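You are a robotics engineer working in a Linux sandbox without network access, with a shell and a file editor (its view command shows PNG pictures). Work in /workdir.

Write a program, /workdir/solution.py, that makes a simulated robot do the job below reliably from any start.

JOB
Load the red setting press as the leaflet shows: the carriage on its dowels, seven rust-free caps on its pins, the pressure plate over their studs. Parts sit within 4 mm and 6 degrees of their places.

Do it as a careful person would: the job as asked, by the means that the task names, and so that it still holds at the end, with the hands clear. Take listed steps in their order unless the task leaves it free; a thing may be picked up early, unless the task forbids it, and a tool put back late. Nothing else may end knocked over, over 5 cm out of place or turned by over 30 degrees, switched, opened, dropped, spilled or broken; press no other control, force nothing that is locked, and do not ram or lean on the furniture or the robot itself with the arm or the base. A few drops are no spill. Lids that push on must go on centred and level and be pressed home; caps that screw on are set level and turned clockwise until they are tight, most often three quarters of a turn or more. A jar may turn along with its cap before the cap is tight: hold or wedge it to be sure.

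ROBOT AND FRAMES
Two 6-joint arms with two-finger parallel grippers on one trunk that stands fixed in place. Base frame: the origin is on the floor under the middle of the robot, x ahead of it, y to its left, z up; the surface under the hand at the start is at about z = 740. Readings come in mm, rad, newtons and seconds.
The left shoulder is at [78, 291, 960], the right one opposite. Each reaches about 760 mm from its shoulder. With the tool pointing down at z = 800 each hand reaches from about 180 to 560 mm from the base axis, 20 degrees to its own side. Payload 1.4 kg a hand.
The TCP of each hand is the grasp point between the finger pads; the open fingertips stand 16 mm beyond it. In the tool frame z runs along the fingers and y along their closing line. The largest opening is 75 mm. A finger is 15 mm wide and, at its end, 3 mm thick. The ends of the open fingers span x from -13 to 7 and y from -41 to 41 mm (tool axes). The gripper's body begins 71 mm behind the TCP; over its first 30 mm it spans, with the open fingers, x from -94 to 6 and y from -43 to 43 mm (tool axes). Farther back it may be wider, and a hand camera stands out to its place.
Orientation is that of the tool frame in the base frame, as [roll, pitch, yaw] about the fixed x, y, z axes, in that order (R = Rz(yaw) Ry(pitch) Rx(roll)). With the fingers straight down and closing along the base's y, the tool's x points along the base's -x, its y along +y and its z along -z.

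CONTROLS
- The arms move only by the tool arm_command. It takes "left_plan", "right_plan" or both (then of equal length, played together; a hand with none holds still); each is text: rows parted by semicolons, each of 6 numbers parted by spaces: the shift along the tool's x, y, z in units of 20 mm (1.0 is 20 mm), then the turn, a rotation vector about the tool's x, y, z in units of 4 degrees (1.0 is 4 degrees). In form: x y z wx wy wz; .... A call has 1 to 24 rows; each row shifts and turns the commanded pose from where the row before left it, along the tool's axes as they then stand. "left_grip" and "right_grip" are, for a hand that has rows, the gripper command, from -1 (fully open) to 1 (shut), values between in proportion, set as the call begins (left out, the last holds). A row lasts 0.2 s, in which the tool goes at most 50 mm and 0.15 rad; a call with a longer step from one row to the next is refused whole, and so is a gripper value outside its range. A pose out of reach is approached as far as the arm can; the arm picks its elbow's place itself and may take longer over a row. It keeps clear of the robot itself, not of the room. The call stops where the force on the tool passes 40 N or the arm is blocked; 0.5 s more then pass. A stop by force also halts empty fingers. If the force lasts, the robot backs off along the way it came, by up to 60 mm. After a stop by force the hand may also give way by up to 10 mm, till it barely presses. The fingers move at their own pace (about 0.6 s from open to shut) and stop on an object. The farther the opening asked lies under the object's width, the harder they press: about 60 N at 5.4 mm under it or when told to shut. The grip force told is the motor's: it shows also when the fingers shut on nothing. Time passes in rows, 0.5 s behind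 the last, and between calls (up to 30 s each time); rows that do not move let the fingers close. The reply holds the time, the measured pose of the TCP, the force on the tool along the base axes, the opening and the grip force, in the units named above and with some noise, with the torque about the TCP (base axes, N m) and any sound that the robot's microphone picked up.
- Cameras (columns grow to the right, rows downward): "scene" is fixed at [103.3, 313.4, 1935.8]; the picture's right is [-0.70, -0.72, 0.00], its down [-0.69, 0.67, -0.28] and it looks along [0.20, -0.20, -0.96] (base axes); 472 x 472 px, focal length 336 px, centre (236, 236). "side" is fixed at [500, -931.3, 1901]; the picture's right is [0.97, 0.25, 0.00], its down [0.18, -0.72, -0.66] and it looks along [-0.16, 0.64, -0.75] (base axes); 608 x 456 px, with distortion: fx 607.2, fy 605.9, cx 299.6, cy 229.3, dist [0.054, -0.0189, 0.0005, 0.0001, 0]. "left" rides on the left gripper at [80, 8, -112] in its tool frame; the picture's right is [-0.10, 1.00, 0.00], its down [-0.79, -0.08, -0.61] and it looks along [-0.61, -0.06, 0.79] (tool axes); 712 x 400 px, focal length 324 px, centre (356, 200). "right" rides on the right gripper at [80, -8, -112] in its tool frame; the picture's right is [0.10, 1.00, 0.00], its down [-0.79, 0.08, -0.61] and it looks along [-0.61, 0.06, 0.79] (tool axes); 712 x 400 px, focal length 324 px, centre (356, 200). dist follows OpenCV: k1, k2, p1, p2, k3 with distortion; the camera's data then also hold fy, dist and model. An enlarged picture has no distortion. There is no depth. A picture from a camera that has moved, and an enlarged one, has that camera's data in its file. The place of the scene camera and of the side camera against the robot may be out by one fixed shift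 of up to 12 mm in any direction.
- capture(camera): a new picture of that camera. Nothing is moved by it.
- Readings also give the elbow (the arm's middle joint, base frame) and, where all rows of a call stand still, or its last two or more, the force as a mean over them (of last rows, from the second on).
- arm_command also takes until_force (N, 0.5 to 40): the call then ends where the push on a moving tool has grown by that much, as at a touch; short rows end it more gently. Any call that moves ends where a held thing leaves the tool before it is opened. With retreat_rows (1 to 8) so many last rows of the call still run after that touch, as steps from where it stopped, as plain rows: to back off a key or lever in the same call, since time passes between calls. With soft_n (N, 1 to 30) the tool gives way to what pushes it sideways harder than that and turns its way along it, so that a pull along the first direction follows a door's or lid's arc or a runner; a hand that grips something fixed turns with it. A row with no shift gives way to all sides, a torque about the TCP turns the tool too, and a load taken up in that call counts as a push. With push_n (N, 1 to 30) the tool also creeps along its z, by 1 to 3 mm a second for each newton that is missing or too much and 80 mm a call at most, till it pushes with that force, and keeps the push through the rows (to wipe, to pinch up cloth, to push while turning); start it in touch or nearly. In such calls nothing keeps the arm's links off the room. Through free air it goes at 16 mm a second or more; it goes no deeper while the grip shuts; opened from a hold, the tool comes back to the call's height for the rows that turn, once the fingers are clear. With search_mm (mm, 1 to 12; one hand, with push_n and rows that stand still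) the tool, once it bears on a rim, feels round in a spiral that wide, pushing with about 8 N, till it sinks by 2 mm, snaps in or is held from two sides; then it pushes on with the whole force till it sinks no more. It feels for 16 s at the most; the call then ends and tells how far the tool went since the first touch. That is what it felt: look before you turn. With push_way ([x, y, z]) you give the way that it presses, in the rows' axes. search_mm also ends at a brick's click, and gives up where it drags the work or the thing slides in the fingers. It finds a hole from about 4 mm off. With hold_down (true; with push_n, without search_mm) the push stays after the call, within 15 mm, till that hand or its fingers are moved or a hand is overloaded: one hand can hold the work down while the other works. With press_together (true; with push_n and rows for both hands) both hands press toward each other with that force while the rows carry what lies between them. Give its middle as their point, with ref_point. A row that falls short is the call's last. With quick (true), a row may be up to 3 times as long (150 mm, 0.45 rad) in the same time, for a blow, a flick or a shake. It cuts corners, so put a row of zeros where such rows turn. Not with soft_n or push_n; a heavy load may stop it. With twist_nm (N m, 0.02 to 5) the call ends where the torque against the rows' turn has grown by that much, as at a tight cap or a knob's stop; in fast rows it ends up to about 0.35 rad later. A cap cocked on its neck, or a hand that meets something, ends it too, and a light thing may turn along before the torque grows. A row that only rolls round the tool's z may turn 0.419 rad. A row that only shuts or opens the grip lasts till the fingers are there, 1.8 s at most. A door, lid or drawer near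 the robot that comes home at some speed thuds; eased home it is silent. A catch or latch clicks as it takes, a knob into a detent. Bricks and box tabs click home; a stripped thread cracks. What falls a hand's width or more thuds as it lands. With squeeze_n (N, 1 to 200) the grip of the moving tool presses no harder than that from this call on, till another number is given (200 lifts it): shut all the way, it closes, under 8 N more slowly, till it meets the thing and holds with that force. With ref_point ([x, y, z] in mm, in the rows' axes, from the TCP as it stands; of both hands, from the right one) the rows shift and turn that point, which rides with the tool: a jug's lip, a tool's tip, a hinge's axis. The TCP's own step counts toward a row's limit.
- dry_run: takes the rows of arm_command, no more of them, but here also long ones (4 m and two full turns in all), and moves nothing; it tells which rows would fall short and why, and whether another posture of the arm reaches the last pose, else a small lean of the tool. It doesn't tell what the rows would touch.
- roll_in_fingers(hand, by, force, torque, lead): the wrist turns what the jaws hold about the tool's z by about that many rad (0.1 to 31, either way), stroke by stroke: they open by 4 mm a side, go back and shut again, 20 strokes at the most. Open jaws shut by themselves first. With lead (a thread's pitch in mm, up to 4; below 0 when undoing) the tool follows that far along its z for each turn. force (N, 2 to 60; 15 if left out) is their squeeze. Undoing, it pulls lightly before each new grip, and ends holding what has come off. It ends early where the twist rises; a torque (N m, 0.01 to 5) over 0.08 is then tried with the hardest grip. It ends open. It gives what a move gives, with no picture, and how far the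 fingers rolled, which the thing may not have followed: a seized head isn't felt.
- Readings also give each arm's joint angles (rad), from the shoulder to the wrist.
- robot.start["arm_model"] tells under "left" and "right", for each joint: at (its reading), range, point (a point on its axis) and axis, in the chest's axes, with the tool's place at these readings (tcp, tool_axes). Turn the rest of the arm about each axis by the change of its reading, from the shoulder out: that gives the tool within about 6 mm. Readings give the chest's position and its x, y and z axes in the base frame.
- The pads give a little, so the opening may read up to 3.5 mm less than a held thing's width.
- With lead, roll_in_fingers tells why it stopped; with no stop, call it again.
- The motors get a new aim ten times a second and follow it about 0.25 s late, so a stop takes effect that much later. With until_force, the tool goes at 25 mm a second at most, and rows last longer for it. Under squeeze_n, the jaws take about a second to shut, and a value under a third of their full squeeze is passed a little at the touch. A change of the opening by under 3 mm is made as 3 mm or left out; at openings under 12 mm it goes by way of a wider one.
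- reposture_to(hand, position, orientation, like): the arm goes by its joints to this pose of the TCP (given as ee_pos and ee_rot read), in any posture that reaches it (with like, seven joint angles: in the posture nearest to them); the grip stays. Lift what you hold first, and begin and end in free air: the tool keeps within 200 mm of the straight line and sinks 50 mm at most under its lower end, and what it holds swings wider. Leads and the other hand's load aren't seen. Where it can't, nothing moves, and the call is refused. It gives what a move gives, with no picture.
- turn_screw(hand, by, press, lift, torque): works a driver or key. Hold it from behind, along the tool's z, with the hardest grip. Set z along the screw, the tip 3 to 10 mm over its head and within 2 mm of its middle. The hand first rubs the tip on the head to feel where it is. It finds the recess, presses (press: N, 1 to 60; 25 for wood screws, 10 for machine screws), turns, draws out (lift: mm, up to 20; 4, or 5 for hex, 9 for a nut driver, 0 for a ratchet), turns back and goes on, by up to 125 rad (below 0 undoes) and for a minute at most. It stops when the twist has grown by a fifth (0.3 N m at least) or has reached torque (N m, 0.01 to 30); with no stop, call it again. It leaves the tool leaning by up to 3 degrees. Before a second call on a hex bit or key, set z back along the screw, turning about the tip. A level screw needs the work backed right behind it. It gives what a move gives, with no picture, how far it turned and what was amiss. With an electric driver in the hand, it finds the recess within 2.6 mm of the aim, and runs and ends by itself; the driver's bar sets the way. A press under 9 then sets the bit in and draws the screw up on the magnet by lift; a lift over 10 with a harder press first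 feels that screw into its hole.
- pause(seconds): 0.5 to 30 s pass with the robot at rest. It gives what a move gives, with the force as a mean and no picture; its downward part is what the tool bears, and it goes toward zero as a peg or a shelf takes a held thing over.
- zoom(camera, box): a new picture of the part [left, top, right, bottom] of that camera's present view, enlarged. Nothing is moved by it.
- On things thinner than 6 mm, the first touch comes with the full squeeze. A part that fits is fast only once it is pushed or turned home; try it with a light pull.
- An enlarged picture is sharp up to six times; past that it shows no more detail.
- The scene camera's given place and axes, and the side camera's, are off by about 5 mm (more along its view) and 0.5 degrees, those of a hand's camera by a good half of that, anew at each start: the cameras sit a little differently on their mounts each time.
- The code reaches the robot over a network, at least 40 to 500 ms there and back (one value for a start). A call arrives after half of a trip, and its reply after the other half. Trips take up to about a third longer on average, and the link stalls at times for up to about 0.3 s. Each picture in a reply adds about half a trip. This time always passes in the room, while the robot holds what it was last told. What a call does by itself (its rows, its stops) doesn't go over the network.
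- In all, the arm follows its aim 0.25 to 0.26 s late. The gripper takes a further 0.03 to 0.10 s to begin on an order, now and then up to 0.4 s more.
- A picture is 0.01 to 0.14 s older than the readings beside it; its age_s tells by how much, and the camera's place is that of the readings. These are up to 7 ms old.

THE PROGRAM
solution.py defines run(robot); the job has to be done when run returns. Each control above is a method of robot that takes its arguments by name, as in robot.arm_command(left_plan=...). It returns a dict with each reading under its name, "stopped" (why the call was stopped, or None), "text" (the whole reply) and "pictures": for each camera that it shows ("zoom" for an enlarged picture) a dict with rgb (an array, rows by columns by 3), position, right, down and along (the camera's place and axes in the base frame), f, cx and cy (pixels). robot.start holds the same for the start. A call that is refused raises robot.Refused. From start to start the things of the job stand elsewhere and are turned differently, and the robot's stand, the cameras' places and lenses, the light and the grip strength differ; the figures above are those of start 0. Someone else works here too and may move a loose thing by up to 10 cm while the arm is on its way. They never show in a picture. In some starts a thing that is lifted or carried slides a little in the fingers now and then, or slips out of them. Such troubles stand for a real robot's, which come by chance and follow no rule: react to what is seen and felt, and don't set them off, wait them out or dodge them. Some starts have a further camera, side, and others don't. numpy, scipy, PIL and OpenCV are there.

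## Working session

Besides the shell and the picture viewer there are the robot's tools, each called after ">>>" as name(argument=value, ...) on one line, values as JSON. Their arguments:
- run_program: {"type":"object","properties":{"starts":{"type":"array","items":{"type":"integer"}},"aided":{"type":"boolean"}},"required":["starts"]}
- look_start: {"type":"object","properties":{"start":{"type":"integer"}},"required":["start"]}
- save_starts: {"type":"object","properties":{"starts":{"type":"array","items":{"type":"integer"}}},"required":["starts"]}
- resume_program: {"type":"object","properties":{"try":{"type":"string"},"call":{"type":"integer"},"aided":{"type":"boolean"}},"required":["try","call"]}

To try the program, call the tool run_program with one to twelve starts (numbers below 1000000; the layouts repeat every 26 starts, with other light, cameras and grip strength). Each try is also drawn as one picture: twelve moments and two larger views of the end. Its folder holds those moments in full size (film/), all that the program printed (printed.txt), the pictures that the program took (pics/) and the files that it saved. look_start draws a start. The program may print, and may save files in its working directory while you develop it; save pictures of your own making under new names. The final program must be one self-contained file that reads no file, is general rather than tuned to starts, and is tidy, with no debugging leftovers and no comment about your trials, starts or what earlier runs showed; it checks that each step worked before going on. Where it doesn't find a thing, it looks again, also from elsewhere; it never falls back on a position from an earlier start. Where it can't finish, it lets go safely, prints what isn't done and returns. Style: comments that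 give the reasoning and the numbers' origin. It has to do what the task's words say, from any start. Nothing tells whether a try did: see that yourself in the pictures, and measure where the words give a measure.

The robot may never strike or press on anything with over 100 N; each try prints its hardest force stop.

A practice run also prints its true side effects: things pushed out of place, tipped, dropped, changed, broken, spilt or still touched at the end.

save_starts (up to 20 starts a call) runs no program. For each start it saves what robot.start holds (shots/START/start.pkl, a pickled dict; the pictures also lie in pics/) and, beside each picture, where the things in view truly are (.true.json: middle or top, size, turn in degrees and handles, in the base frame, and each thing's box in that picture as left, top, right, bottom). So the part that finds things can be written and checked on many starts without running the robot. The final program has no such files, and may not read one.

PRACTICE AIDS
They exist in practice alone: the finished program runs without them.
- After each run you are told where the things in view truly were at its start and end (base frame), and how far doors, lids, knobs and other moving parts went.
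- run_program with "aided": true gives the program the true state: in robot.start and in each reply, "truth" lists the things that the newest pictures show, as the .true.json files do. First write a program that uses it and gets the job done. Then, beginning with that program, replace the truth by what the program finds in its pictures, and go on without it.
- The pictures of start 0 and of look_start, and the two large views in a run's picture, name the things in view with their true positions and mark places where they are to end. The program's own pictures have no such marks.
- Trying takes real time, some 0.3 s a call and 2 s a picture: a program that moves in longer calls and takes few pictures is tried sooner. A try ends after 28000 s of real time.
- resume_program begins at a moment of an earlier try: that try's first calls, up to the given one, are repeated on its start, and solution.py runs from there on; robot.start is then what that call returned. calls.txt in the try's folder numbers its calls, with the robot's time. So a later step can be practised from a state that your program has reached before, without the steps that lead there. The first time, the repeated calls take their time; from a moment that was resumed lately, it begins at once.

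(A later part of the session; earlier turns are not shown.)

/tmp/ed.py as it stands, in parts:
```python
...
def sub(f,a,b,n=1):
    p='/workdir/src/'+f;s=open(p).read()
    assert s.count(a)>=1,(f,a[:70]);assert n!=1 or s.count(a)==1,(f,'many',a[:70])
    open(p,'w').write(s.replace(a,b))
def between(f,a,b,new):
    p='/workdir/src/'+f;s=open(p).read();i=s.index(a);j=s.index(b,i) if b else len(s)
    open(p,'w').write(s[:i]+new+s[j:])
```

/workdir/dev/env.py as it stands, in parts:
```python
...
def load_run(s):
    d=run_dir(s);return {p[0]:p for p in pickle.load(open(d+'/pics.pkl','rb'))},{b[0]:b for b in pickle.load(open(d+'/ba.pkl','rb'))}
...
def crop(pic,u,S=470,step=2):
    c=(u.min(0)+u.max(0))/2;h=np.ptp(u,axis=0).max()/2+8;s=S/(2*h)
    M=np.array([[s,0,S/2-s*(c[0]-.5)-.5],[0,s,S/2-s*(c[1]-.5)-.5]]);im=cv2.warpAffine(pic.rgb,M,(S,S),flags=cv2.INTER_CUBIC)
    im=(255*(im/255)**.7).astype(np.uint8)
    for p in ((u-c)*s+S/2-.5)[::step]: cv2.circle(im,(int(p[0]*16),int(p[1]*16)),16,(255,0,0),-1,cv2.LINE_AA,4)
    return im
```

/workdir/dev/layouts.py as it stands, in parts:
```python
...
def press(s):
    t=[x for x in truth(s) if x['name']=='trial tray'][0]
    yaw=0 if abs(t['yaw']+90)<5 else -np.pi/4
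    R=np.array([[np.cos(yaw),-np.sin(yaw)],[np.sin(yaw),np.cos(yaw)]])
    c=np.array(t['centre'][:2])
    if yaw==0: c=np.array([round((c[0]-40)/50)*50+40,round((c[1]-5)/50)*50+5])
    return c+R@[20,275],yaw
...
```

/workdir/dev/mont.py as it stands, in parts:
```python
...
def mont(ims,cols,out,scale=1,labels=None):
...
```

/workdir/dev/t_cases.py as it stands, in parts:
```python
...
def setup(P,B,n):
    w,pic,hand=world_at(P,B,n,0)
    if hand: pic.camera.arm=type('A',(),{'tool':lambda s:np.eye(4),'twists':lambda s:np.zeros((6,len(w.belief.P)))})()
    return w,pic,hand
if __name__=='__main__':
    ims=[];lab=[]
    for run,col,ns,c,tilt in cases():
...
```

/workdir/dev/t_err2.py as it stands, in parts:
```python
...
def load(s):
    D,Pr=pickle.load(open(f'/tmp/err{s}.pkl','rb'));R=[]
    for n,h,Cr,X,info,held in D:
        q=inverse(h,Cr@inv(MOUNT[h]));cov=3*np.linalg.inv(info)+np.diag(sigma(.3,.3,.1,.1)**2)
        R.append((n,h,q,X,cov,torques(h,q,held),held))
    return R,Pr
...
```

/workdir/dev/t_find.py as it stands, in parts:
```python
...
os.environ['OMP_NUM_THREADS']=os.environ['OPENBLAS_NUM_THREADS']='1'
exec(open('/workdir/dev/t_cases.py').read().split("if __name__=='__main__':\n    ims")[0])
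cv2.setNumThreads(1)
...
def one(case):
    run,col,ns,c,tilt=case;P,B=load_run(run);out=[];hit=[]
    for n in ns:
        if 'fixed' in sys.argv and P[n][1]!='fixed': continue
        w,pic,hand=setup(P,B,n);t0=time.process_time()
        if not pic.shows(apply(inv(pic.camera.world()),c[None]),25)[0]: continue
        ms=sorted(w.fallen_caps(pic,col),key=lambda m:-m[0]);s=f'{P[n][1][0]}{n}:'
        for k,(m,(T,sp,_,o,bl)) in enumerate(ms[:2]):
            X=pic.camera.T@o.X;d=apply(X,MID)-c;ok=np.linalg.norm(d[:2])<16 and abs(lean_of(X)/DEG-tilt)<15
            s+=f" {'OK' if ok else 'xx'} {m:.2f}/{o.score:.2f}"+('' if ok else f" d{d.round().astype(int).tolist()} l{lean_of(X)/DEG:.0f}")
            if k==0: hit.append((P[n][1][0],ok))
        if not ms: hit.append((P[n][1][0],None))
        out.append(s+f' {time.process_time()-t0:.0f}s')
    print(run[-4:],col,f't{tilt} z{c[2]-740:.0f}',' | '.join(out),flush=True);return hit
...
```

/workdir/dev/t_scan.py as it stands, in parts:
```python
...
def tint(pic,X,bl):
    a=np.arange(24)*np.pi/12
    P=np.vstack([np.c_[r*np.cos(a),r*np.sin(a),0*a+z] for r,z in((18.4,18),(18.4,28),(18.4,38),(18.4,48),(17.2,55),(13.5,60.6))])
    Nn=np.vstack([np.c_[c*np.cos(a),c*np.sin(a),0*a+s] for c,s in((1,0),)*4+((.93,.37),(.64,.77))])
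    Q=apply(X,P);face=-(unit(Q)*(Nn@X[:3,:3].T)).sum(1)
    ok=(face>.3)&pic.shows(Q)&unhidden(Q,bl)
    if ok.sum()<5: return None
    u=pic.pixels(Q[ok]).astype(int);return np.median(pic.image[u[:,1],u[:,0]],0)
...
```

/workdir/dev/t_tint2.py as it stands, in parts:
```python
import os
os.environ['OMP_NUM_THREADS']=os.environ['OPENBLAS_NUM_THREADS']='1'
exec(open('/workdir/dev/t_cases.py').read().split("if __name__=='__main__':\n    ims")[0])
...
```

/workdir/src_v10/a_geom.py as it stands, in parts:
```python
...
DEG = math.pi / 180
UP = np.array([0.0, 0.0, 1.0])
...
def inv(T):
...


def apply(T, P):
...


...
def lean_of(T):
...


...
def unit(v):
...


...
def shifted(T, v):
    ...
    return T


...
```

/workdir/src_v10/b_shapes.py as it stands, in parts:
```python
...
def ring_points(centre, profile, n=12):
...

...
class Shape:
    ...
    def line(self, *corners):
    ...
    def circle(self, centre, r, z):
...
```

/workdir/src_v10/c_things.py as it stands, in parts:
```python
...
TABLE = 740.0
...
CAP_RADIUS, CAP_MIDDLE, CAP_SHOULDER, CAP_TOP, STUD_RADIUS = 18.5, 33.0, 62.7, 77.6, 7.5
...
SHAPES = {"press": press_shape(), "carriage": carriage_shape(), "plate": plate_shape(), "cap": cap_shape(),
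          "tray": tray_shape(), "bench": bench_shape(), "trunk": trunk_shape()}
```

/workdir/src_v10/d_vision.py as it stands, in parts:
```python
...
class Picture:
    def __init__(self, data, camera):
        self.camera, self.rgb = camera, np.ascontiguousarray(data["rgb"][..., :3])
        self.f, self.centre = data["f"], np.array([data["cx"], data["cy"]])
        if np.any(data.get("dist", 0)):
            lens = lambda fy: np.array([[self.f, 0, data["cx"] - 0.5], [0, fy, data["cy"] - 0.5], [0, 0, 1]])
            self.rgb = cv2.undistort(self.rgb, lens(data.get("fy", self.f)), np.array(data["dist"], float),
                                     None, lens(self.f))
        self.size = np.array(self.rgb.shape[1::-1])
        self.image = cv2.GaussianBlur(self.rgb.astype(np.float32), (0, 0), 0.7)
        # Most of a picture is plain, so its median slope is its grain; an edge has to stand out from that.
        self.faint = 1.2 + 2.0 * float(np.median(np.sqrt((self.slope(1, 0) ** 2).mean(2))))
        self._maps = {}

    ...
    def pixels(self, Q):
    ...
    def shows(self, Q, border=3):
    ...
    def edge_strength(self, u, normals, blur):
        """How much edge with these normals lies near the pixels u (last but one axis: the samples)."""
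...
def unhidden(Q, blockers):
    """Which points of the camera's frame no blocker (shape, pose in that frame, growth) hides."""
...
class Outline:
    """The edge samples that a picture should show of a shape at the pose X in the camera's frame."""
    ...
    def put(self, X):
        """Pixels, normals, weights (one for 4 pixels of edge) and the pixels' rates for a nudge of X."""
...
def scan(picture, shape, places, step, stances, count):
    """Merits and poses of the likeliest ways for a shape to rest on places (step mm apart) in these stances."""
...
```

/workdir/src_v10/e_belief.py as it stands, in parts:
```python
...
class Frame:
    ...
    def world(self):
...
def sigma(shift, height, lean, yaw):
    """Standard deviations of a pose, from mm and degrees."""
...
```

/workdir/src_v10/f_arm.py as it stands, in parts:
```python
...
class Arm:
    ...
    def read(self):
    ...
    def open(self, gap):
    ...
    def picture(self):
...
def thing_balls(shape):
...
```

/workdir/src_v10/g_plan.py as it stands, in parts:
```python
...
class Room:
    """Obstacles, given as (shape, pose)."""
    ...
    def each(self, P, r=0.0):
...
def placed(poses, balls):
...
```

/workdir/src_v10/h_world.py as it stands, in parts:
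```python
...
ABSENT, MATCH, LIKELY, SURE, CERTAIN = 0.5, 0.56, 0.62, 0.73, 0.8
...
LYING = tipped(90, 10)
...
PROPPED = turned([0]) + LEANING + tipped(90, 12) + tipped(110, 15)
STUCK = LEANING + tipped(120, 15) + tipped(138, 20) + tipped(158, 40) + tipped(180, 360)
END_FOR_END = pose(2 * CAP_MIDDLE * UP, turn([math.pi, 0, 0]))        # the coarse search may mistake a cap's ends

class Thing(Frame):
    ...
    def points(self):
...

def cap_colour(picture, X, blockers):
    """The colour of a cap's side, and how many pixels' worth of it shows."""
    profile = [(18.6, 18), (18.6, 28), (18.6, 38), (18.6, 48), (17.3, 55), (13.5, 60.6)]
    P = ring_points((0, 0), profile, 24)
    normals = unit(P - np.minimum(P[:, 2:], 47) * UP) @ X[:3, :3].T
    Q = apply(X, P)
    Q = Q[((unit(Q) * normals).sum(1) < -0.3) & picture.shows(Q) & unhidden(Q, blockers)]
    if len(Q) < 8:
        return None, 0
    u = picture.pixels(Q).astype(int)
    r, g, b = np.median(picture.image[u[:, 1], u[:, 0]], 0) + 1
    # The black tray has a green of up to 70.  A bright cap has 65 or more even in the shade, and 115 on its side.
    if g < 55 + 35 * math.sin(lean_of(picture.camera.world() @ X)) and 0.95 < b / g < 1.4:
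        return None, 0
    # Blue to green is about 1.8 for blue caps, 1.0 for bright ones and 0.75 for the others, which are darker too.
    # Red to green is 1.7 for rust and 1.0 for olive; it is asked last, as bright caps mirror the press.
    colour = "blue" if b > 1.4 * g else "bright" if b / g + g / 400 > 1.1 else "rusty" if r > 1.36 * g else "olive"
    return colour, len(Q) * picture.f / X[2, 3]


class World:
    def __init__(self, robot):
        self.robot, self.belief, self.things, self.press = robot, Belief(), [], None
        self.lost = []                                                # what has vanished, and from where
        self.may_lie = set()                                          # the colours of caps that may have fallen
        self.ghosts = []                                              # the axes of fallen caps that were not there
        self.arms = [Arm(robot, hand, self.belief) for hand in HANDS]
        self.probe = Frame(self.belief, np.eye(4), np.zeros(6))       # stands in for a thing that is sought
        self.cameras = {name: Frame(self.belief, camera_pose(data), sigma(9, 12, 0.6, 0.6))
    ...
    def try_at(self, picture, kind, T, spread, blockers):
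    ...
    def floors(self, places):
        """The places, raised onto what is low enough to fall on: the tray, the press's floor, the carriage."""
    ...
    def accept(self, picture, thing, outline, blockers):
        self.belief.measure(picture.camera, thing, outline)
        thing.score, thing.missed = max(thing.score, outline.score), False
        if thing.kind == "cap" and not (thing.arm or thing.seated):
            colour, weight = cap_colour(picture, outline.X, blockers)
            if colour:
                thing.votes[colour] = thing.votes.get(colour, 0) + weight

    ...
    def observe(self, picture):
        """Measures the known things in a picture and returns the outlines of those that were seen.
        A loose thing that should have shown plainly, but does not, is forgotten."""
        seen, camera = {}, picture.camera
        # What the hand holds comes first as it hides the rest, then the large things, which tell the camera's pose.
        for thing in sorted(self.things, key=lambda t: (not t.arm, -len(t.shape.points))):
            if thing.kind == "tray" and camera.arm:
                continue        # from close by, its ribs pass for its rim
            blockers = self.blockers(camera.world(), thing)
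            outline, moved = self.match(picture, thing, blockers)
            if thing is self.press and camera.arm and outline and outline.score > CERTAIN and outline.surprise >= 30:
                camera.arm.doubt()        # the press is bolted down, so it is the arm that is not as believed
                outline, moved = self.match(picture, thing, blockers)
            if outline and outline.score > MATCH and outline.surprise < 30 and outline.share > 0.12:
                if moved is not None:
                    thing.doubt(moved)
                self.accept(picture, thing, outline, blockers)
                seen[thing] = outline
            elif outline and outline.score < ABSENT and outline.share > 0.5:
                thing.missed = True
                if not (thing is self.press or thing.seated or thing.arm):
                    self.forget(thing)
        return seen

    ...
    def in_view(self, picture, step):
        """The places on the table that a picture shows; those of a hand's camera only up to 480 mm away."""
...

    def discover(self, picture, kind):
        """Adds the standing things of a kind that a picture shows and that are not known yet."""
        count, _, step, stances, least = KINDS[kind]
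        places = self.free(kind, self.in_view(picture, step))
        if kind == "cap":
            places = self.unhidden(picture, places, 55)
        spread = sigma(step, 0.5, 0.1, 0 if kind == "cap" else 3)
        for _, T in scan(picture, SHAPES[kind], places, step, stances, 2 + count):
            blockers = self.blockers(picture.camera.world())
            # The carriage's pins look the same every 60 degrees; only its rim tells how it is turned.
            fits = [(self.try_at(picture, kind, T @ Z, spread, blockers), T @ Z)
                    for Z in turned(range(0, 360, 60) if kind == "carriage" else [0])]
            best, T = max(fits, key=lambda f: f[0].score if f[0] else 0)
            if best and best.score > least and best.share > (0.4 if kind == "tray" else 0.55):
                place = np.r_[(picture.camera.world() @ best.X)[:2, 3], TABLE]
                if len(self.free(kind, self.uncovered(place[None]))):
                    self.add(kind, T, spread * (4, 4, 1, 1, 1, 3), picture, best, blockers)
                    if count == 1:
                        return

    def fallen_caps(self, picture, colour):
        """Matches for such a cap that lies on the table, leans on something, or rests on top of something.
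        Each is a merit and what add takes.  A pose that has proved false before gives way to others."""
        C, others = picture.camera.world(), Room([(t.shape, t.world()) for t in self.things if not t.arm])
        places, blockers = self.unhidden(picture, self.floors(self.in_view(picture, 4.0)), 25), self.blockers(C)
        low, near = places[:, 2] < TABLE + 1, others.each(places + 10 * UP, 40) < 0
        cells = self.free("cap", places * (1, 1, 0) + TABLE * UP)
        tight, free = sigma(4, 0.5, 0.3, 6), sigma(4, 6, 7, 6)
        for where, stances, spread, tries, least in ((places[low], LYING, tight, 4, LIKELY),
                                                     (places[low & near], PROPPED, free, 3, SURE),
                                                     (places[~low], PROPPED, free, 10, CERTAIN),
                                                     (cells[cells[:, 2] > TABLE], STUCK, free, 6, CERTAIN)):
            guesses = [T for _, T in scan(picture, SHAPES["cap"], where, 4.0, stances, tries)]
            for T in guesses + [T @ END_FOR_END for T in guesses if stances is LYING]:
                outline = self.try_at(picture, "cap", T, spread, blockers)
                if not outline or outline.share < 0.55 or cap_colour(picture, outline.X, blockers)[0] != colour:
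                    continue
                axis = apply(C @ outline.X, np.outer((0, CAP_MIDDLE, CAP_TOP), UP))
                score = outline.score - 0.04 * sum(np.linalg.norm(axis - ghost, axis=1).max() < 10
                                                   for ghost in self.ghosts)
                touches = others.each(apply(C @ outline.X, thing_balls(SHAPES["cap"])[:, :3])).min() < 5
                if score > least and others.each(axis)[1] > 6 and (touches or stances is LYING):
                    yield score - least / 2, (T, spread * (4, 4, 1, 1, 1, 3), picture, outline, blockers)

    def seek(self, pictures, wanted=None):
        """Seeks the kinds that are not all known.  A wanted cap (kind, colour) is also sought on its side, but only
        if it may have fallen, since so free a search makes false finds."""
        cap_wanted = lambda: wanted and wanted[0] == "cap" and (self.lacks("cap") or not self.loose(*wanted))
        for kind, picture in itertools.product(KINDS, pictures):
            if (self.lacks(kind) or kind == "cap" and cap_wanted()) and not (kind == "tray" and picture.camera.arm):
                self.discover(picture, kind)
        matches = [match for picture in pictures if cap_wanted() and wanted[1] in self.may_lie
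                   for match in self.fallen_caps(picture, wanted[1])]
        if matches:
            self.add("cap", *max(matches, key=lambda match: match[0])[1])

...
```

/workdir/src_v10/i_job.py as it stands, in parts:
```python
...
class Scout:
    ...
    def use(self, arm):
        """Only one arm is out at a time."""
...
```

```bash
cd /workdir; python3 - <<'EOF'
import pickle,numpy as np,collections
import matplotlib;matplotlib.use('Agg')
EOF
python3 - <<'EOF'
import pickle,numpy as np,collections,cv2
np.set_printoptions(precision=2,suppress=True,linewidth=170)
R=pickle.load(open('/tmp/tint.pkl','rb'))
T=collections.defaultdict(list)
for r in R:
    if r[0]=='T': T[r[1:3]].append(r[5:8])
dev=np.vstack([np.c_[(v:=np.array(x))[:,0]/v[:,1],v[:,2]/v[:,1],v[:,1]]/np.median(np.c_[v[:,0]/v[:,1],v[:,2]/v[:,1],v[:,1]],0) for x in T.values()])
print('table within a camera',*[np.percentile(dev[:,i],[0,.5,5,50,95,99.5,100]) for i in range(3)],sep='\n')
im=np.full((700,1400,3),255,np.uint8);col={'blue':(255,0,0),'olive':(0,140,0),'bright':(120,120,120),'rusty':(0,80,220),None:(255,0,255)}
for c in col:
    v=np.array([r[5:12] for r in R if r[0]==c])
    if not len(v): continue
    n=v[:,:3]/v[:,3:6];print(c,len(v),*[np.percentile(x,[0,.5,5,50,95,99.5,100]) for x in (n[:,0]/n[:,1],n[:,2]/n[:,1],n[:,1])],sep='\n  ')
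    for a,raw,l in zip(n,v[:,:3],v[:,6]):
        cv2.circle(im,(int((a[2]/a[1]-.5)*700),int(700-a[1]*400)),4 if l>20 else 1,col[c],-1 if l<20 else 1)
        cv2.circle(im,(700+int((raw[2]/raw[1]-.5)*700),int(700-raw[1]/155*400)),4 if l>20 else 1,col[c],-1 if l<20 else 1) if raw[2]/raw[1]<1.5 else 0
for x in (.8,.9,1.0):
    for o in (0,700): cv2.line(im,(o+int((x-.5)*700),0),(o+int((x-.5)*700),700),(200,200,200))
for y in (.25,.5,.75,1): cv2.line(im,(0,int(700-y*400)),(1400,int(700-y*400)),(200,200,200))
cv2.imwrite('/tmp/a.png',im)
EOF
```

```text
table within a camera
[0.91 0.93 0.99 1.   1.02 1.03 1.07]
[0.95 0.98 0.99 1.   1.01 1.03 1.09]
[0.43 0.65 0.79 1.   1.13 1.24 1.48]
blue
  410
  [0.55 0.58 0.63 0.69 0.76 0.83 0.87]
  [1.41 1.61 1.71 1.8  1.88 1.95 2.03]
  [0.22 0.24 0.31 0.42 0.52 0.66 0.76]
olive
  1806
  [0.91 0.93 0.96 1.   1.15 1.33 1.55]
  [0.71 0.73 0.76 0.8  0.85 0.9  0.99]
  [0.15 0.18 0.23 0.32 0.42 0.5  0.59]
bright
  2277
  [0.95 0.97 0.98 1.02 1.16 1.35 1.7 ]
  [0.94 0.98 1.   1.02 1.04 1.06 1.09]
  [0.34 0.48 0.58 0.73 0.92 1.11 1.36]
rusty
  907
  [1.01 1.3  1.59 1.71 1.87 1.96 2.01]
  [0.62 0.64 0.67 0.72 0.77 0.82 0.99]
  [0.18 0.19 0.24 0.33 0.46 0.53 0.7 ]
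None
  8
  [1.11 1.11 1.12 1.28 2.45 2.52 2.53]
  [0.96 0.96 0.97 1.03 1.09 1.1  1.1 ]
  [0.2  0.2  0.2  0.22 0.23 0.23 0.23]Traceback (most recent call last):
  File "<stdin>", line 2, in <module>
ModuleNotFoundError: No module named 'matplotlib'
```

View /tmp/a.png

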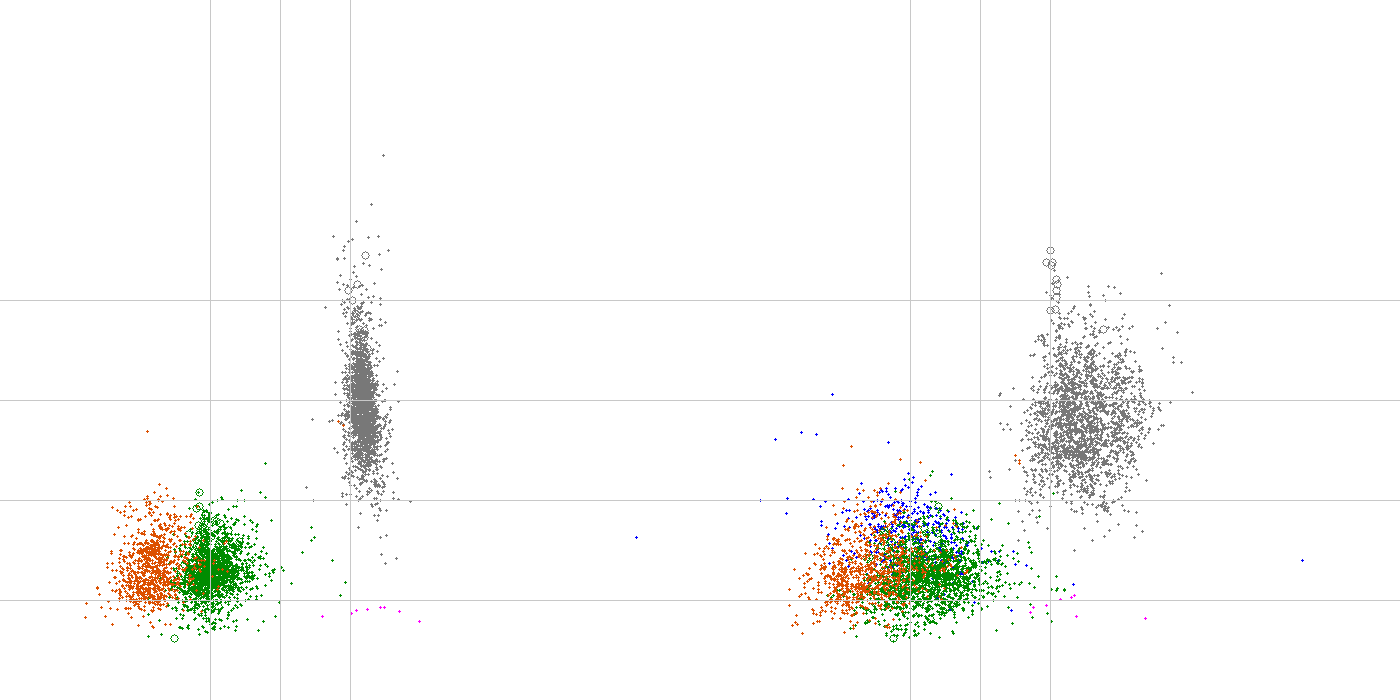

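```bash
cd /workdir; cat dev/ed.py; cat src/e_belief.py; grep -n "scan(" src/*.py
```

```text
import re
def sub(f,a,b,n=1):
    p='/workdir/src/'+f;s=open(p).read()
    assert s.count(a)>=1,(f,a[:70]);assert n!=1 or s.count(a)==1,(f,'many',a[:70])
    open(p,'w').write(s.replace(a,b))
def between(f,a,b,new):
    p='/workdir/src/'+f;s=open(p).read();i=s.index(a);j=s.index(b,i) if b else len(s)
    open(p,'w').write(s[:i]+new+s[j:])


# ======================================================================================
# Belief: one Kalman filter over the arms' errors, the cameras' places and the things' poses.
# Only relative poses are ever seen, so they have to share one covariance.
# ======================================================================================
def skew(p):
    return np.cross(np.eye(3), p)


class Belief:
    def __init__(self):
        self.P, self.parts = np.zeros((0, 0)), []

    def add(self, part, sigma):
        part.index = len(self.P) + np.arange(len(sigma))
        self.P = np.pad(self.P, (0, len(sigma)))
        self.parts.append(part)
        self.forget(part.index, sigma)

    def forget(self, index, sigma, keep=0.0):
        self.P[index] *= keep
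        self.P[:, index] *= keep
        self.P[index, index] += (1 - keep ** 2) * np.square(sigma)

    def seen_from(self, camera, frame):
        """A frame's pose in a camera's frame, and its rates for the state."""
        C, T = camera.world(), frame.world()
        J = frame.twists() - camera.twists()
        return inv(C) @ T, np.vstack([C[:3, :3].T @ (J[:3] - skew(T[:3, 3]) @ J[3:]), C[:3, :3].T @ J[3:]])

    def predict(self, camera, frame):
        X, H = self.seen_from(camera, frame)
        return X, H @ self.P @ H.T + np.diag(np.square([0.3] * 3 + [0.002] * 3))

    def measure(self, camera, frame, outline):
        # Neighbouring samples share their errors, and the shapes are only good to 0.2 mm and 0.1 degree.
        noise = 3 * np.linalg.inv(outline.info) + np.diag(np.square([0.2] * 3 + [0.1 * DEG] * 3))
        done = np.zeros(len(self.P))
        for _ in range(3):
            X, H = self.seen_from(camera, frame)
            gain = self.P @ H.T @ np.linalg.inv(H @ self.P @ H.T + noise)
            change = gain @ (offset(X, outline.X) + outline.rest + H @ done)
            for part in self.parts:
                part.shift((change - done)[part.index])
            done = change
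        self.P = self.P - gain @ H @ self.P
        self.P = (self.P + self.P.T) / 2


class Frame:
    """An uncertain pose: in the base frame, or in the tool frame of the arm that it rides on."""

    def __init__(self, belief, T, sigma, arm=None):
        self.belief, self.T, self.arm = belief, T, arm
        belief.add(self, sigma)

    def put(self, T, sigma, arm=None):
        self.T, self.arm = T, arm
        self.belief.forget(self.index, sigma)

    def shift(self, d):
        self.T = nudge(self.T, d)

    def world(self):
        return self.arm.tool() @ self.T if self.arm else self.T

    def twists(self):
        """The frame's motion (shift at the base's origin, turn) for each number of the state."""
        J = self.arm.twists() if self.arm else np.zeros((6, len(self.belief.P)))
        R = self.arm.tool()[:3, :3] if self.arm else np.eye(3)
        J[:, self.index] = np.block([[R, skew(self.world()[:3, 3]) @ R], [0 * R, R]])
        return J


def sigma(shift, height, lean, yaw):
    """Standard deviations of a pose, from mm and degrees."""
    return np.array([shift, shift, height, lean * DEG, lean * DEG, yaw * DEG])
src/d_vision.py:172:def scan(picture, shape, places, step, stances, count):
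src/h_world.py:145:                guesses += scan(picture, SHAPES["press"], around - 130 * stance[:3, 0], 6, [stance], 1)
src/h_world.py:293:        for _, T in scan(picture, SHAPES[kind], places, step, stances, 2 + count):
src/h_world.py:318:            guesses = [T for _, T in scan(picture, SHAPES["cap"], where, 4.0, stances, tries)]
```

```bash
cd /workdir; cat > /tmp/e1.py <<'EOF'
exec(open('/workdir/dev/ed.py').read())
between('d_vision.py','def scan(',None,'''def scan(picture, shape, places, step, stances, count, odds=None):
    """Merits and poses of the likeliest ways for a shape to rest on places (step mm apart) in these stances.
    odds (0 to 1, by stance and place) is what else speaks for each way."""
    view, shown = inv(picture.camera.world()), picture.shows(apply(inv(picture.camera.world()), places), 0)
    merit = shown * (np.ones((len(stances), 1)) if odds is None else odds)
    places, merit = places[merit.any(0)], merit[:, merit.any(0)]
    if not len(places):
        return []
    distance = np.linalg.norm(apply(view, places), axis=1).mean()
    blur = max(2.0, round(0.5 * step * picture.f / distance))
    # Within a tile of a tenth of the distance the outline keeps its form.
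    tiles = np.unique(np.round(places / (0.1 * distance)), axis=0, return_inverse=True)[1].ravel()
    for tile in range(tiles.max() + 1):
        i = np.flatnonzero(tiles == tile)
        middle = places[i].mean(0)
        for k in np.flatnonzero(merit[:, i].any(1)):
            o = Outline(picture, shape, view @ shifted(stances[k], middle), border=-1e4)
            some = slice(None, None, 1 + len(o.u) // 120)
            Q = apply(o.X, o.points[some]) + ((places[i] - middle) @ view[:3, :3].T)[:, None]
            merit[k, i] *= (picture.edge_strength(picture.pixels(Q), o.normals[some], blur) @ o.weights[some]
                            / max(o.weights[some].sum(), 5))
    # Two ways count as one if they agree to 22 mm, both at the shape's origin and 60 mm up its axis.
    k, i = np.unravel_index(np.argsort(-merit, axis=None)[:20000], merit.shape)
    merit, ends = merit[k, i], placed(stances, np.outer((0, 60), UP))[k] + places[i, None]
    found = []
    while len(found) < count and merit.max() > 0:
        n = merit.argmax()
        found.append((merit[n], shifted(stances[k[n]], places[i[n]])))
        merit[np.linalg.norm(ends - ends[n], axis=2).max(1) < 22] = 0
    return found
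''')
between('h_world.py','def cap_colour(','class World:','''def colours_of(picture, Q, dark):
    """The names of the colours that a picture shows at points of its camera's frame.  They are measured against the
    grey table, which takes out the camera's cast; what is grey and under the share dark of that has no name."""
    u = np.clip(picture.pixels(Q), 0, picture.size - 1).astype(int)
    r, g, b = np.moveaxis(picture.soft[u[..., 1], u[..., 0]] / np.median(picture.camera.greys, 0), -1, 0) + 0.01
    # Blue to green is 1.8 for blue caps, 1.0 for bright ones, 0.8 for olive and 0.7 for rust.  Red to green is 1.7
    # for rust and more for the press; it is 1.0 for the others, and up to 1.35 where they mirror the press.
    return np.select([b > 1.35 * g, (b < 0.92 * g) & (r > 1.36 * g), b < 0.92 * g, (g > dark) & (r < 1.6 * g)],
                     range(1, 5), 0)


COLOURS = [None, "blue", "rusty", "olive", "bright"]


def cap_colour(picture, X, blockers):
    """The colour of a cap's side, the share of the side that has it, and how many pixels' worth of it shows."""
    profile = [(18.6, 8), (18.6, 18), (18.6, 28), (18.6, 38), (18.6, 48), (17.3, 55), (13.5, 60.6)]
    P = ring_points((0, 0), profile, 24)
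    normals = unit(P - np.minimum(P[:, 2:], 47) * UP) @ X[:3, :3].T
    Q = apply(X, P)
    Q = Q[((unit(Q) * normals).sum(1) < -0.3) & picture.shows(Q) & unhidden(Q, blockers)]
    if len(Q) < 8:
        return None, 0, 0
    # The black tray has up to 0.5 of the table's light; a bright cap 0.45 even in the shade, and 0.7 on its side.
    counts = np.bincount(colours_of(picture, Q, 0.35 + 0.2 * math.sin(lean_of(picture.camera.world() @ X))))
    return COLOURS[counts.argmax()], counts.max() / len(Q), len(Q) * picture.f / X[2, 3]


''')
sub('h_world.py','colour, weight = cap_colour(','colour, _, weight = cap_colour(')
sub('d_vision.py','''        # Most of a picture is plain''','''        self.soft = cv2.GaussianBlur(self.image, (0, 0), 1.2)        # for colours, which the grain upsets
        # Most of a picture is plain''')
between('h_world.py','    def fallen_caps(','    def seek(','''    def fallen_caps(self, picture, colour):
        """Matches for such a cap that lies on the table, leans on something, or rests on top of something.
        Each is a merit and what add takes.  A pose that has proved false before gives way to others."""
        C, others = picture.camera.world(), Room([(t.shape, t.world()) for t in self.things if not t.arm])
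        has_colour = lambda P: colours_of(picture, apply(inv(C), P), 0.5) == COLOURS.index(colour)
        places, blockers = self.unhidden(picture, self.floors(self.in_view(picture, 4.0)), 25), self.blockers(C)
        places = places[has_colour(places[:, None] + ring_points((0, 0), [(12, 10), (25, 25)], 6)).any(1)]
        low, near = places[:, 2] < TABLE + 1, others.each(places + 10 * UP, 40) < 0
        cells = self.free("cap", places * (1, 1, 0) + TABLE * UP)
        cells = cells[cells[:, 2] > TABLE]
        tight, free = sigma(4, 0.5, 0.3, 6), sigma(4, 6, 7, 6)
        for where, stances, spread, tries, least in ((places[low], LYING, tight, 4, LIKELY),
                                                     (places[low & near], PROPPED, free, 4, SURE),
                                                     (places[~low], PROPPED, free, 8, SURE),
                                                     (cells, STUCK, free, 8, SURE)):
            # Edges alone mislead among the tray's ribs, so the cap's body has to be filled with its colour as well.
            filled = np.array([has_colour(where[:, None] + apply(stance, CAP_CORE)).mean(1) for stance in stances])
            guesses = [T for _, T in scan(picture, SHAPES["cap"], where, 4.0, stances, tries, filled * (filled > 0.5))]
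            for T in guesses + [T @ END_FOR_END for T in guesses[:4]]:
                outline = self.try_at(picture, "cap", T, spread, blockers)
                if not outline or outline.share < 0.55:
                    continue
                name, purity, _ = cap_colour(picture, outline.X, blockers)
                axis = apply(C @ outline.X, np.outer((0, CAP_MIDDLE, CAP_TOP), UP))
                score = outline.score - 0.3 * (1 - purity) - 0.04 * sum(np.linalg.norm(axis - ghost, axis=1).max() < 10
                                                                        for ghost in self.ghosts)
                touches = others.each(apply(C @ outline.X, thing_balls(SHAPES["cap"])[:, :3])).min() < 5
                if name == colour and score > least - 0.1 and others.each(axis)[1] > 6 and (touches or stances is LYING):
                    yield score - least / 2, (T, spread * (4, 4, 1, 1, 1, 3), picture, outline, blockers)

''')
sub('h_world.py','''END_FOR_END =''','''CAP_CORE = ring_points((0, 0), [(13, 7), (13, 28), (13, 49)], 6)        # points well inside its coloured body
END_FOR_END =''')
sub('h_world.py','''        seen, camera = {}, picture.camera
''','''        seen, camera = {}, picture.camera
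        self.note_grey(picture)
''')
sub('h_world.py','''    def discover(self''','''    def note_grey(self, picture):
        """Notes what colour the bare table has for a picture's camera."""
        u = picture.pixels(apply(inv(picture.camera.world()), self.unhidden(picture, self.in_view(picture, 12.0), 1)))
        if len(u) > 60:
            picture.camera.greys.append(np.median(picture.soft[tuple(u.astype(int).T[::-1])], 0))

    def discover(self''')
EOF
python3 /tmp/e1.py; python3 - <<'EOF'
import re
p='/workdir/dev/t_cases.py';s=open(p).read()
s=s.replace("    return w,pic,hand\n","    pic.camera.greys=[];w.note_grey(pic);pic.camera.greys=pic.camera.greys or [(155,155,155)]\n    return w,pic,hand\n",1)
open(p,'w').write(s)
EOF
time timeout 570 python3 dev/t_find.py fixed 2>&1 | cut -c1-230
```

```text
multiprocessing.pool.RemoteTraceback: 
"""
Traceback (most recent call last):
  File "/workdir/dev/t_find.py", line 13, in one
    ms=sorted(w.fallen_caps(pic,col),key=lambda m:-m[0]);s=f'{P[n][1][0]}{n}:'
  File "/workdir/src/h_world.py", line 339, in fallen_caps
    guesses = [T for _, T in scan(picture, SHAPES["cap"], where, 4.0, stances, tries, filled * (filled > 0.5))]
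                             ~~~~^^^^^^^^^^^^^^^^^^^^^^^^^^^^^^^^^^^^^^^^^^^^^^^^^^^^^^^^^^^^^^^^^^^^^^^^^^^^^
  File "/workdir/src/d_vision.py", line 196, in scan
    merit, ends = merit[k, i], placed(stances, np.outer((0, 60), UP))[k] + places[i, None]
                               ~~~~~~^^^^^^^^^^^^^^^^^^^^^^^^^^^^^^^^
  File "/workdir/src/g_plan.py", line 41, in placed
    return np.concatenate([P, np.broadcast_to(balls[:, 3:], (*P.shape[:2], 1))], 2)
                              ~~~~~~~~~~~~~~~^^^^^^^^^^^^^^^^^^^^^^^^^^^^^^^^^
ValueError: operands could not be broadcast together with remapped shapes [original->remapped]: (2,0)  and requested shape (36,2,1)
"""

The above exception was the direct cause of the following exception:

Traceback (most recent call last):
  File "/workdir/dev/t_find.py", line 24, in <module>
    with mp.Pool(2) as p: H=p.map(one,cs,1)
                            ~~~~~^^^^^^^^^^
ValueError: operands could not be broadcast together with remapped shapes [original->remapped]: (2,0)  and requested shape (36,2,1)
real	0m12.656s
user	0m23.299s
sys	0m0.545s
```

```bash
cd /workdir; python3 - <<'EOF'
exec(open('/workdir/dev/ed.py').read())
sub('d_vision.py','placed(stances, np.outer((0, 60), UP))[k] + places[i, None]','np.array([apply(T, np.outer((0, 60), UP)) for T in stances])[k] + places[i, None]')
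EOF
time timeout 570 python3 dev/t_find.py fixed 2>&1 | cut -c1-230
```

```text
t601 olive t0 z63 f45: OK 0.40/0.78 OK 0.38/0.77 3s | f46: OK 0.41/0.78 OK 0.37/0.76 3s
t601 blue t103 z38 f52: OK 0.46/0.83 OK 0.45/0.81 2s | f53: OK 0.45/0.81 OK 0.44/0.80 3s
t601 bright t62 z40 f39: xx 0.53/0.90 d[-9, 22, 5] l80 xx 0.52/0.89 d[-11, 24, 15] l75 7s | f40: OK 0.52/0.92 OK 0.52/0.93 12s
t603 olive t0 z63 f29: OK 0.44/0.81 OK 0.43/0.80 2s | f30: xx 0.34/0.78 d[-4, 5, -20] l118 OK 0.28/0.68 2s
t603 blue t90 z18 f35: OK 0.60/0.91 OK 0.60/0.91 1s | f36: OK 0.54/0.85 OK 0.53/0.85 1s
t603 bright t90 z42 f23: OK 0.55/0.93 OK 0.54/0.92 10s | f24: OK 0.49/0.86 xx 0.44/0.81 d[-4, -1, 6] l124 11s
t608 olive t101 z38 f45: 3s | f46: OK 0.40/0.77 OK 0.39/0.76 4s
t608 blue t90 z18 f51: xx 0.37/0.73 d[-1, 5, 11] l116 xx 0.35/0.73 d[0, 5, 7] l73 2s | f52: OK 0.46/0.78 OK 0.46/0.77 3s
t608 bright t0 z63 f39: OK 0.48/0.84 OK 0.48/0.84 10s | f40: OK 0.50/0.87 OK 0.48/0.84 13s
t610 olive t72 z41 f43: OK 0.41/0.79 OK 0.40/0.78 3s | f44: OK 0.41/0.78 OK 0.38/0.74 4s
t610 blue t90 z18 f49: OK 0.56/0.87 OK 0.55/0.86 2s | f50: OK 0.53/0.84 OK 0.53/0.84 3s
t610 bright t0 z63 f37: OK 0.48/0.84 9s | f38: OK 0.47/0.83 OK 0.46/0.83 11s
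t612 olive t0 z63 f42: OK 0.44/0.81 OK 0.36/0.75 3s | f43: OK 0.44/0.82 OK 0.31/0.70 3s
t612 blue t132 z37 f49: OK 0.45/0.82 OK 0.41/0.78 3s | f50: OK 0.45/0.82 OK 0.40/0.76 3s
t612 bright t63 z40 f36: OK 0.49/0.86 xx 0.36/0.73 d[-3, 3, 29] l45 10s | f37: OK 0.49/0.86 xx 0.44/0.82 d[7, -4, 6] l103 13s
t614 olive t100 z37 f28: OK 0.35/0.71 OK 0.34/0.71 3s | f29: OK 0.29/0.65 OK 0.28/0.65 4s
t614 blue t133 z37 f35: OK 0.43/0.79 OK 0.41/0.78 3s | f36: OK 0.40/0.76 OK 0.29/0.68 3s
t616 olive t124 z27 f29: OK 0.28/0.73 xx 0.28/0.70 d[0, 6, 20] l89 3s | f30: 4s
t616 blue t18 z62 f36: xx 0.48/0.85 d[15, 9, -28] l160 OK 0.47/0.86 3s | f37: OK 0.44/0.82 xx 0.35/0.72 d[13, 11, -29] l159 4s
t616 bright t71 z41 f23: OK 0.53/0.91 OK 0.50/0.90 11s | f24: OK 0.45/0.85 OK 0.45/0.85 15s
t618 olive t0 z63 f24: OK 0.41/0.80 OK 0.37/0.76 4s | f25: OK 0.47/0.84 OK 0.40/0.77 3s
t618 blue t0 z63 f30: OK 0.51/0.88 OK 0.47/0.84 3s | f31: OK 0.54/0.91 OK 0.41/0.78 3s
t620 olive t180 z45 f31: OK 0.50/0.87 OK 0.46/0.82 4s | f32: OK 0.42/0.80 OK 0.41/0.78 5s
t620 bright t90 z42 f25: OK 0.53/0.93 xx 0.41/0.78 d[2, -3, -7] l119 10s | f26: OK 0.46/0.89 xx 0.34/0.77 d[-13, 18, 18] l74 9s
t620 blue t0 z63 f37: OK 0.48/0.87 OK 0.48/0.87 2s | f38: OK 0.56/0.95 xx 0.41/0.81 d[1, -3, 1] l27 3s
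t622 olive t99 z41 f29: OK 0.38/0.75 OK 0.38/0.74 4s | f30: OK 0.31/0.70 3s
t622 blue t0 z63 f35: OK 0.43/0.79 OK 0.42/0.78 2s | f36: 1s
t622 bright t51 z55 f23: OK 0.44/0.80 OK 0.42/0.78 10s | f24: OK 0.49/0.85 xx 0.44/0.81 d[3, 30, 15] l50 8s
t624 olive t85 z41 f48: OK 0.44/0.80 OK 0.42/0.78 3s | f49: OK 0.38/0.76 xx 0.34/0.71 d[1, -11, 17] l65 4s
t624 blue t90 z18 f54: 0s | f55: OK 0.57/0.88 OK 0.56/0.88 1s
1115 olive t90 z42 f22: OK 0.50/0.86 xx 0.41/0.80 d[5, -8, 2] l132 3s | f31: OK 0.47/0.84 xx 0.44/0.83 d[6, -8, 2] l131 3s
t624 bright t126 z34 f42: xx 0.35/0.71 d[-12, 5, 3] l167 9s | f43: OK 0.50/0.89 xx 0.47/0.84 d[-1, -8, 11] l152 13s
f Counter({True: 55, np.False_: 5, None: 4})
r Counter()
cases with a right top match 32 of 32
real	2m46.713s
user	5m24.359s
sys	0m1.390s
```

```bash
cd /workdir; sed -i "s/        if 'fixed' in sys.argv and P\[n\]\[1\]!='fixed': continue/        if 'fixed' in sys.argv and P[n][1]!='fixed' or 'hand' in sys.argv and P[n][1]=='fixed': continue/" dev/t_find.py; time timeout 570 python3 dev/t_find.py hand 2>&1 | cut -c1-230
```

```text
t601 olive t0 z63 r43: OK 0.47/0.83 xx 0.39/0.78 d[-2, -1, -2] l17 3s | r44: 3s
t601 blue t103 z38 r50: 2s | r51: OK 0.44/0.80 OK 0.33/0.70 3s
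t601 bright t62 z40 r37: xx 0.28/0.70 d[-7, 19, -7] l115 xx 0.27/0.68 d[-7, 15, -5] l117 11s | r38: OK 0.52/0.88 OK 0.44/0.80 13s
t603 olive t0 z63 r27: OK 0.50/0.87 OK 0.41/0.78 4s | r28: OK 0.51/0.87 OK 0.50/0.86 5s
t603 blue t90 z18 r33: OK 0.52/0.83 OK 0.51/0.83 1s
t603 bright t90 z42 r21: OK 0.43/0.80 OK 0.27/0.66 16s | r22: OK 0.36/0.77 xx 0.34/0.76 d[-59, 108, 3] l163 12s
t608 olive t101 z38 
t608 blue t90 z18 r49: OK 0.47/0.78 OK 0.46/0.77 3s | r50: OK 0.47/0.78 OK 0.47/0.78 3s
t608 bright t0 z63 r37: OK 0.47/0.85 OK 0.47/0.85 11s | r38: OK 0.48/0.86 OK 0.48/0.86 11s
t610 olive t72 z41 r41: OK 0.49/0.86 OK 0.45/0.81 4s | r42: OK 0.43/0.80 OK 0.43/0.79 4s
t610 bright t0 z63 r35: xx 0.42/0.80 d[7, 2, -22] l180 xx 0.41/0.79 d[8, 2, -22] l178 11s | r36: xx 0.37/0.73 d[24, 6, -8] l104 xx 0.35/0.72 d[35, 9, -18] l103 11s
t610 blue t90 z18 r47: OK 0.54/0.86 OK 0.53/0.85 4s | r48: OK 0.49/0.81 OK 0.49/0.81 3s
t612 olive t0 z63 r40: OK 0.40/0.77 OK 0.27/0.65 4s | r41: 5s
t612 blue t132 z37 r48: OK 0.49/0.85 OK 0.48/0.85 5s
t614 olive t100 z37 r26: OK 0.38/0.75 OK 0.38/0.74 4s | r27: 2s
t612 bright t63 z40 r34: xx 0.30/0.62 d[438, -136, -22] l90 xx 0.29/0.62 d[440, -138, -21] l90 12s | r35: OK 0.48/0.85 xx 0.31/0.72 d[-11, 1, 7] l39 11s
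t614 blue t133 z37 r33: xx 0.32/0.68 d[-1, -15, 15] l89 3s | r34: 0s
t616 olive t124 z27 r27: 4s | r28: OK 0.34/0.70 OK 0.33/0.70 3s
t616 blue t18 z62 r34: xx 0.42/0.79 d[16, 8, -24] l160 xx 0.41/0.77 d[12, 8, -22] l162 3s | r35: xx 0.36/0.80 d[11, 7, -26] l171 xx 0.31/0.77 d[5, 2, -24] l178 3s
t616 bright t71 z41 r21: OK 0.40/0.81 xx 0.35/0.71 d[233, 138, -11] l159 10s | r22: xx 0.43/0.74 d[321, -84, -23] l90 xx 0.39/0.70 d[300, -82, -23] l90 8s
t618 olive t0 z63 r22: 3s | r23: OK 0.28/0.64 4s
t618 blue t0 z63 r28: 3s | r29: OK 0.54/0.90 OK 0.53/0.90 3s
t620 olive t180 z45 r29: 3s | r30: OK 0.54/0.92 OK 0.52/0.89 4s
t620 blue t0 z63 r35: xx 0.38/0.74 d[-4, 0, -23] l179 xx 0.36/0.73 d[-3, 0, -22] l178 3s | r36: OK 0.58/0.94 OK 0.57/0.94 2s
t620 bright t90 z42 r23: OK 0.46/0.89 xx 0.37/0.68 d[359, -91, -22] l90 11s | r24: 13s
t622 olive t99 z41 r27: OK 0.38/0.74 OK 0.27/0.66 3s | r28: OK 0.32/0.69 OK 0.27/0.64 4s
t622 blue t0 z63 r33: OK 0.51/0.88 OK 0.51/0.87 3s | r34: OK 0.54/0.91 OK 0.54/0.90 3s
t622 bright t51 z55 r21: OK 0.52/0.89 OK 0.30/0.69 14s | r22: OK 0.37/0.74 OK 0.37/0.73 16s
t624 olive t85 z41 r46: OK 0.45/0.81 3s | r47: 4s
t624 blue t90 z18 r52: 1s | r53: OK 0.49/0.81 OK 0.41/0.74 1s
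1115 olive t90 z42 r69: OK 0.40/0.77 OK 0.31/0.68 3s | r71: OK 0.42/0.79 OK 0.33/0.70 3s
t624 bright t126 z34 r40: 10s | r41: OK 0.40/0.87 10s
f Counter()
r Counter({True: 38, None: 13, np.False_: 9})
cases with a right top match 28 of 32
real	2m55.368s
user	5m43.603s
sys	0m1.625s
```

```bash
cd /workdir; cat > dev/t_false.py <<'EOF'
import os
os.environ['OMP_NUM_THREADS']=os.environ['OPENBLAS_NUM_THREADS']='1'
exec(open('/workdir/dev/t_cases.py').read().split("if __name__=='__main__':\n    ims")[0])
cv2.setNumThreads(1)
import multiprocessing as mp
def one(d):
    P,B=load_run(os.path.basename(d));out=[];rng=np.random.default_rng(1)
    good=[n for n in B if n in P and sum(k=='cap' for k,_ in B[n][6])==8 and all(lean_of(T)<.2 for _,T in B[n][6]) and len(B[n][6])==12]
    fixed=[n for n in B if n in P and P[n][1]=='fixed' and n<good[0]] if good else []
    picks=[(n,good[0]) for n in rng.permutation(fixed)[:2]]+[(n,n) for n in rng.permutation([n for n in good if P[n][1]!='fixed' and not any(s[2] for s in B[n][4])])[:3]]
    for n,m in picks:
        B[n]=B[n][:6]+(B[m][6],)
        if n!=m:
            # the same camera pose as believed after the survey
            w,pic,hand=setup(P,B,n);pic.camera.put(pic.camera.T,sigma(6,6,.4,.4));pic.camera.greys=[];w.observe(pic);pic.camera.greys=pic.camera.greys or [(155,155,155)]
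            if len(w.things)<12: continue
        else: w,pic,hand=setup(P,B,n)
        for col in ('bright','olive','blue'):
            ms=sorted(w.fallen_caps(pic,col),key=lambda m:-m[0])
            out.append((col,None,None,0))
            for mm,(T,sp,_,o,bl) in ms[:1]:
                X=inv(w.press.world())@pic.camera.T@o.X
                s=f"{d[-4:]} {P[n][1][0]}{n} {col} {mm:.2f}/{o.score:.2f}/{cap_colour(pic,o.X,bl)[1]:.2f}"
                print(s,apply(X,38*UP).round().astype(int).tolist(),f'l{lean_of(X)/DEG:.0f} sh{o.share:.2f}',flush=True);out[-1]=(col,crop(pic,o.u,240),s,mm)
    return out
if __name__=='__main__':
    ds=[d for d in sorted(glob.glob('/workdir/runs/037_*')+glob.glob('/workdir/runs/035_*'))[:int(sys.argv[1])] if os.path.exists(d+'/ba.pkl')]
    with mp.Pool(2) as p: R=sum(p.map(one,ds,1),[])
    print(collections.Counter((c,i is not None) for c,i,_,_ in R));R=sorted([r for r in R if r[1] is not None],key=lambda r:-r[3])[:30]
    mont([r[1] for r in R],6,'/tmp/a.png',1,[r[2] for r in R])
EOF
time timeout 575 python3 dev/t_false.py 16 2>&1 | cut -c1-230
```

```text
t461 l151 bright 0.28/0.59/0.98 [203, 300, 20] l90 sh0.62
t464 f2 bright 0.36/0.72/1.00 [-136, 307, 63] l169 sh1.00
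t461 r116 bright 0.25/0.56/1.00 [-195, -104, 17] l90 sh0.67
t464 f13 bright 0.38/0.75/0.98 [-25, 292, 28] l80 sh0.70
t487 f22 olive 0.44/0.83/0.91 [37, -355, 70] l11 sh0.85
t487 f17 bright 0.45/0.83/0.93 [-74, 388, 20] l89 sh0.55
t490 f2 bright 0.38/0.74/1.00 [-79, 381, 36] l103 sh0.75
t490 l44 bright 0.28/0.64/1.00 [75, -342, 49] l93 sh0.84
t487 l122 bright 0.22/0.53/1.00 [207, 514, 19] l90 sh0.77
t516 f2 bright 0.27/0.64/1.00 [-108, 356, 87] l24 sh1.00
t513 l51 bright 0.40/0.76/1.00 [-52, -337, 53] l90 sh0.86
t513 l51 blue 0.35/0.75/0.88 [-105, -366, 47] l1 sh0.72
t516 l43 bright 0.29/0.66/1.00 [69, -343, 49] l99 sh0.73
t513 l161 bright 0.30/0.63/0.93 [194, 254, 20] l90 sh0.79
t530 f4 bright 0.30/0.66/1.00 [-75, 371, 16] l95 sh0.64
t530 l49 bright 0.34/0.71/1.00 [-23, 68, 53] l117 sh0.58
1005 r176 olive 0.25/0.57/0.97 [148, 643, 21] l90 sh1.00
1005 r86 bright 0.22/0.53/1.00 [-257, 399, 19] l90 sh1.00
1013 l78 bright 0.34/0.71/1.00 [-114, -345, 49] l90 sh0.60
1014 l78 bright 0.27/0.63/1.00 [-167, -215, 27] l112 sh0.57
1015 r66 bright 0.29/0.60/1.00 [403, -391, 19] l90 sh0.72
1016 f4 bright 0.43/0.74/1.00 [-39, 271, 19] l90 sh0.59
1016 f2 bright 0.50/0.86/1.00 [-41, 270, 25] l88 sh0.56
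1015 l77 bright 0.28/0.65/0.98 [-30, -356, 55] l12 sh0.64
1017 f4 bright 0.44/0.82/0.94 [-110, 439, 25] l89 sh0.57
1017 r106 bright 0.26/0.57/1.00 [404, -389, 20] l90 sh0.72
1018 l105 bright 0.34/0.71/1.00 [-64, -44, 49] l107 sh0.73
1018 l95 bright 0.24/0.57/0.93 [367, -380, 19] l90 sh0.65
Counter({('blue', False): 76, ('olive', False): 75, ('bright', False): 52, ('bright', True): 25, ('olive', True): 2, ('blue', True): 1})
real	5m13.979s
user	9m48.736s
sys	0m2.128s
```

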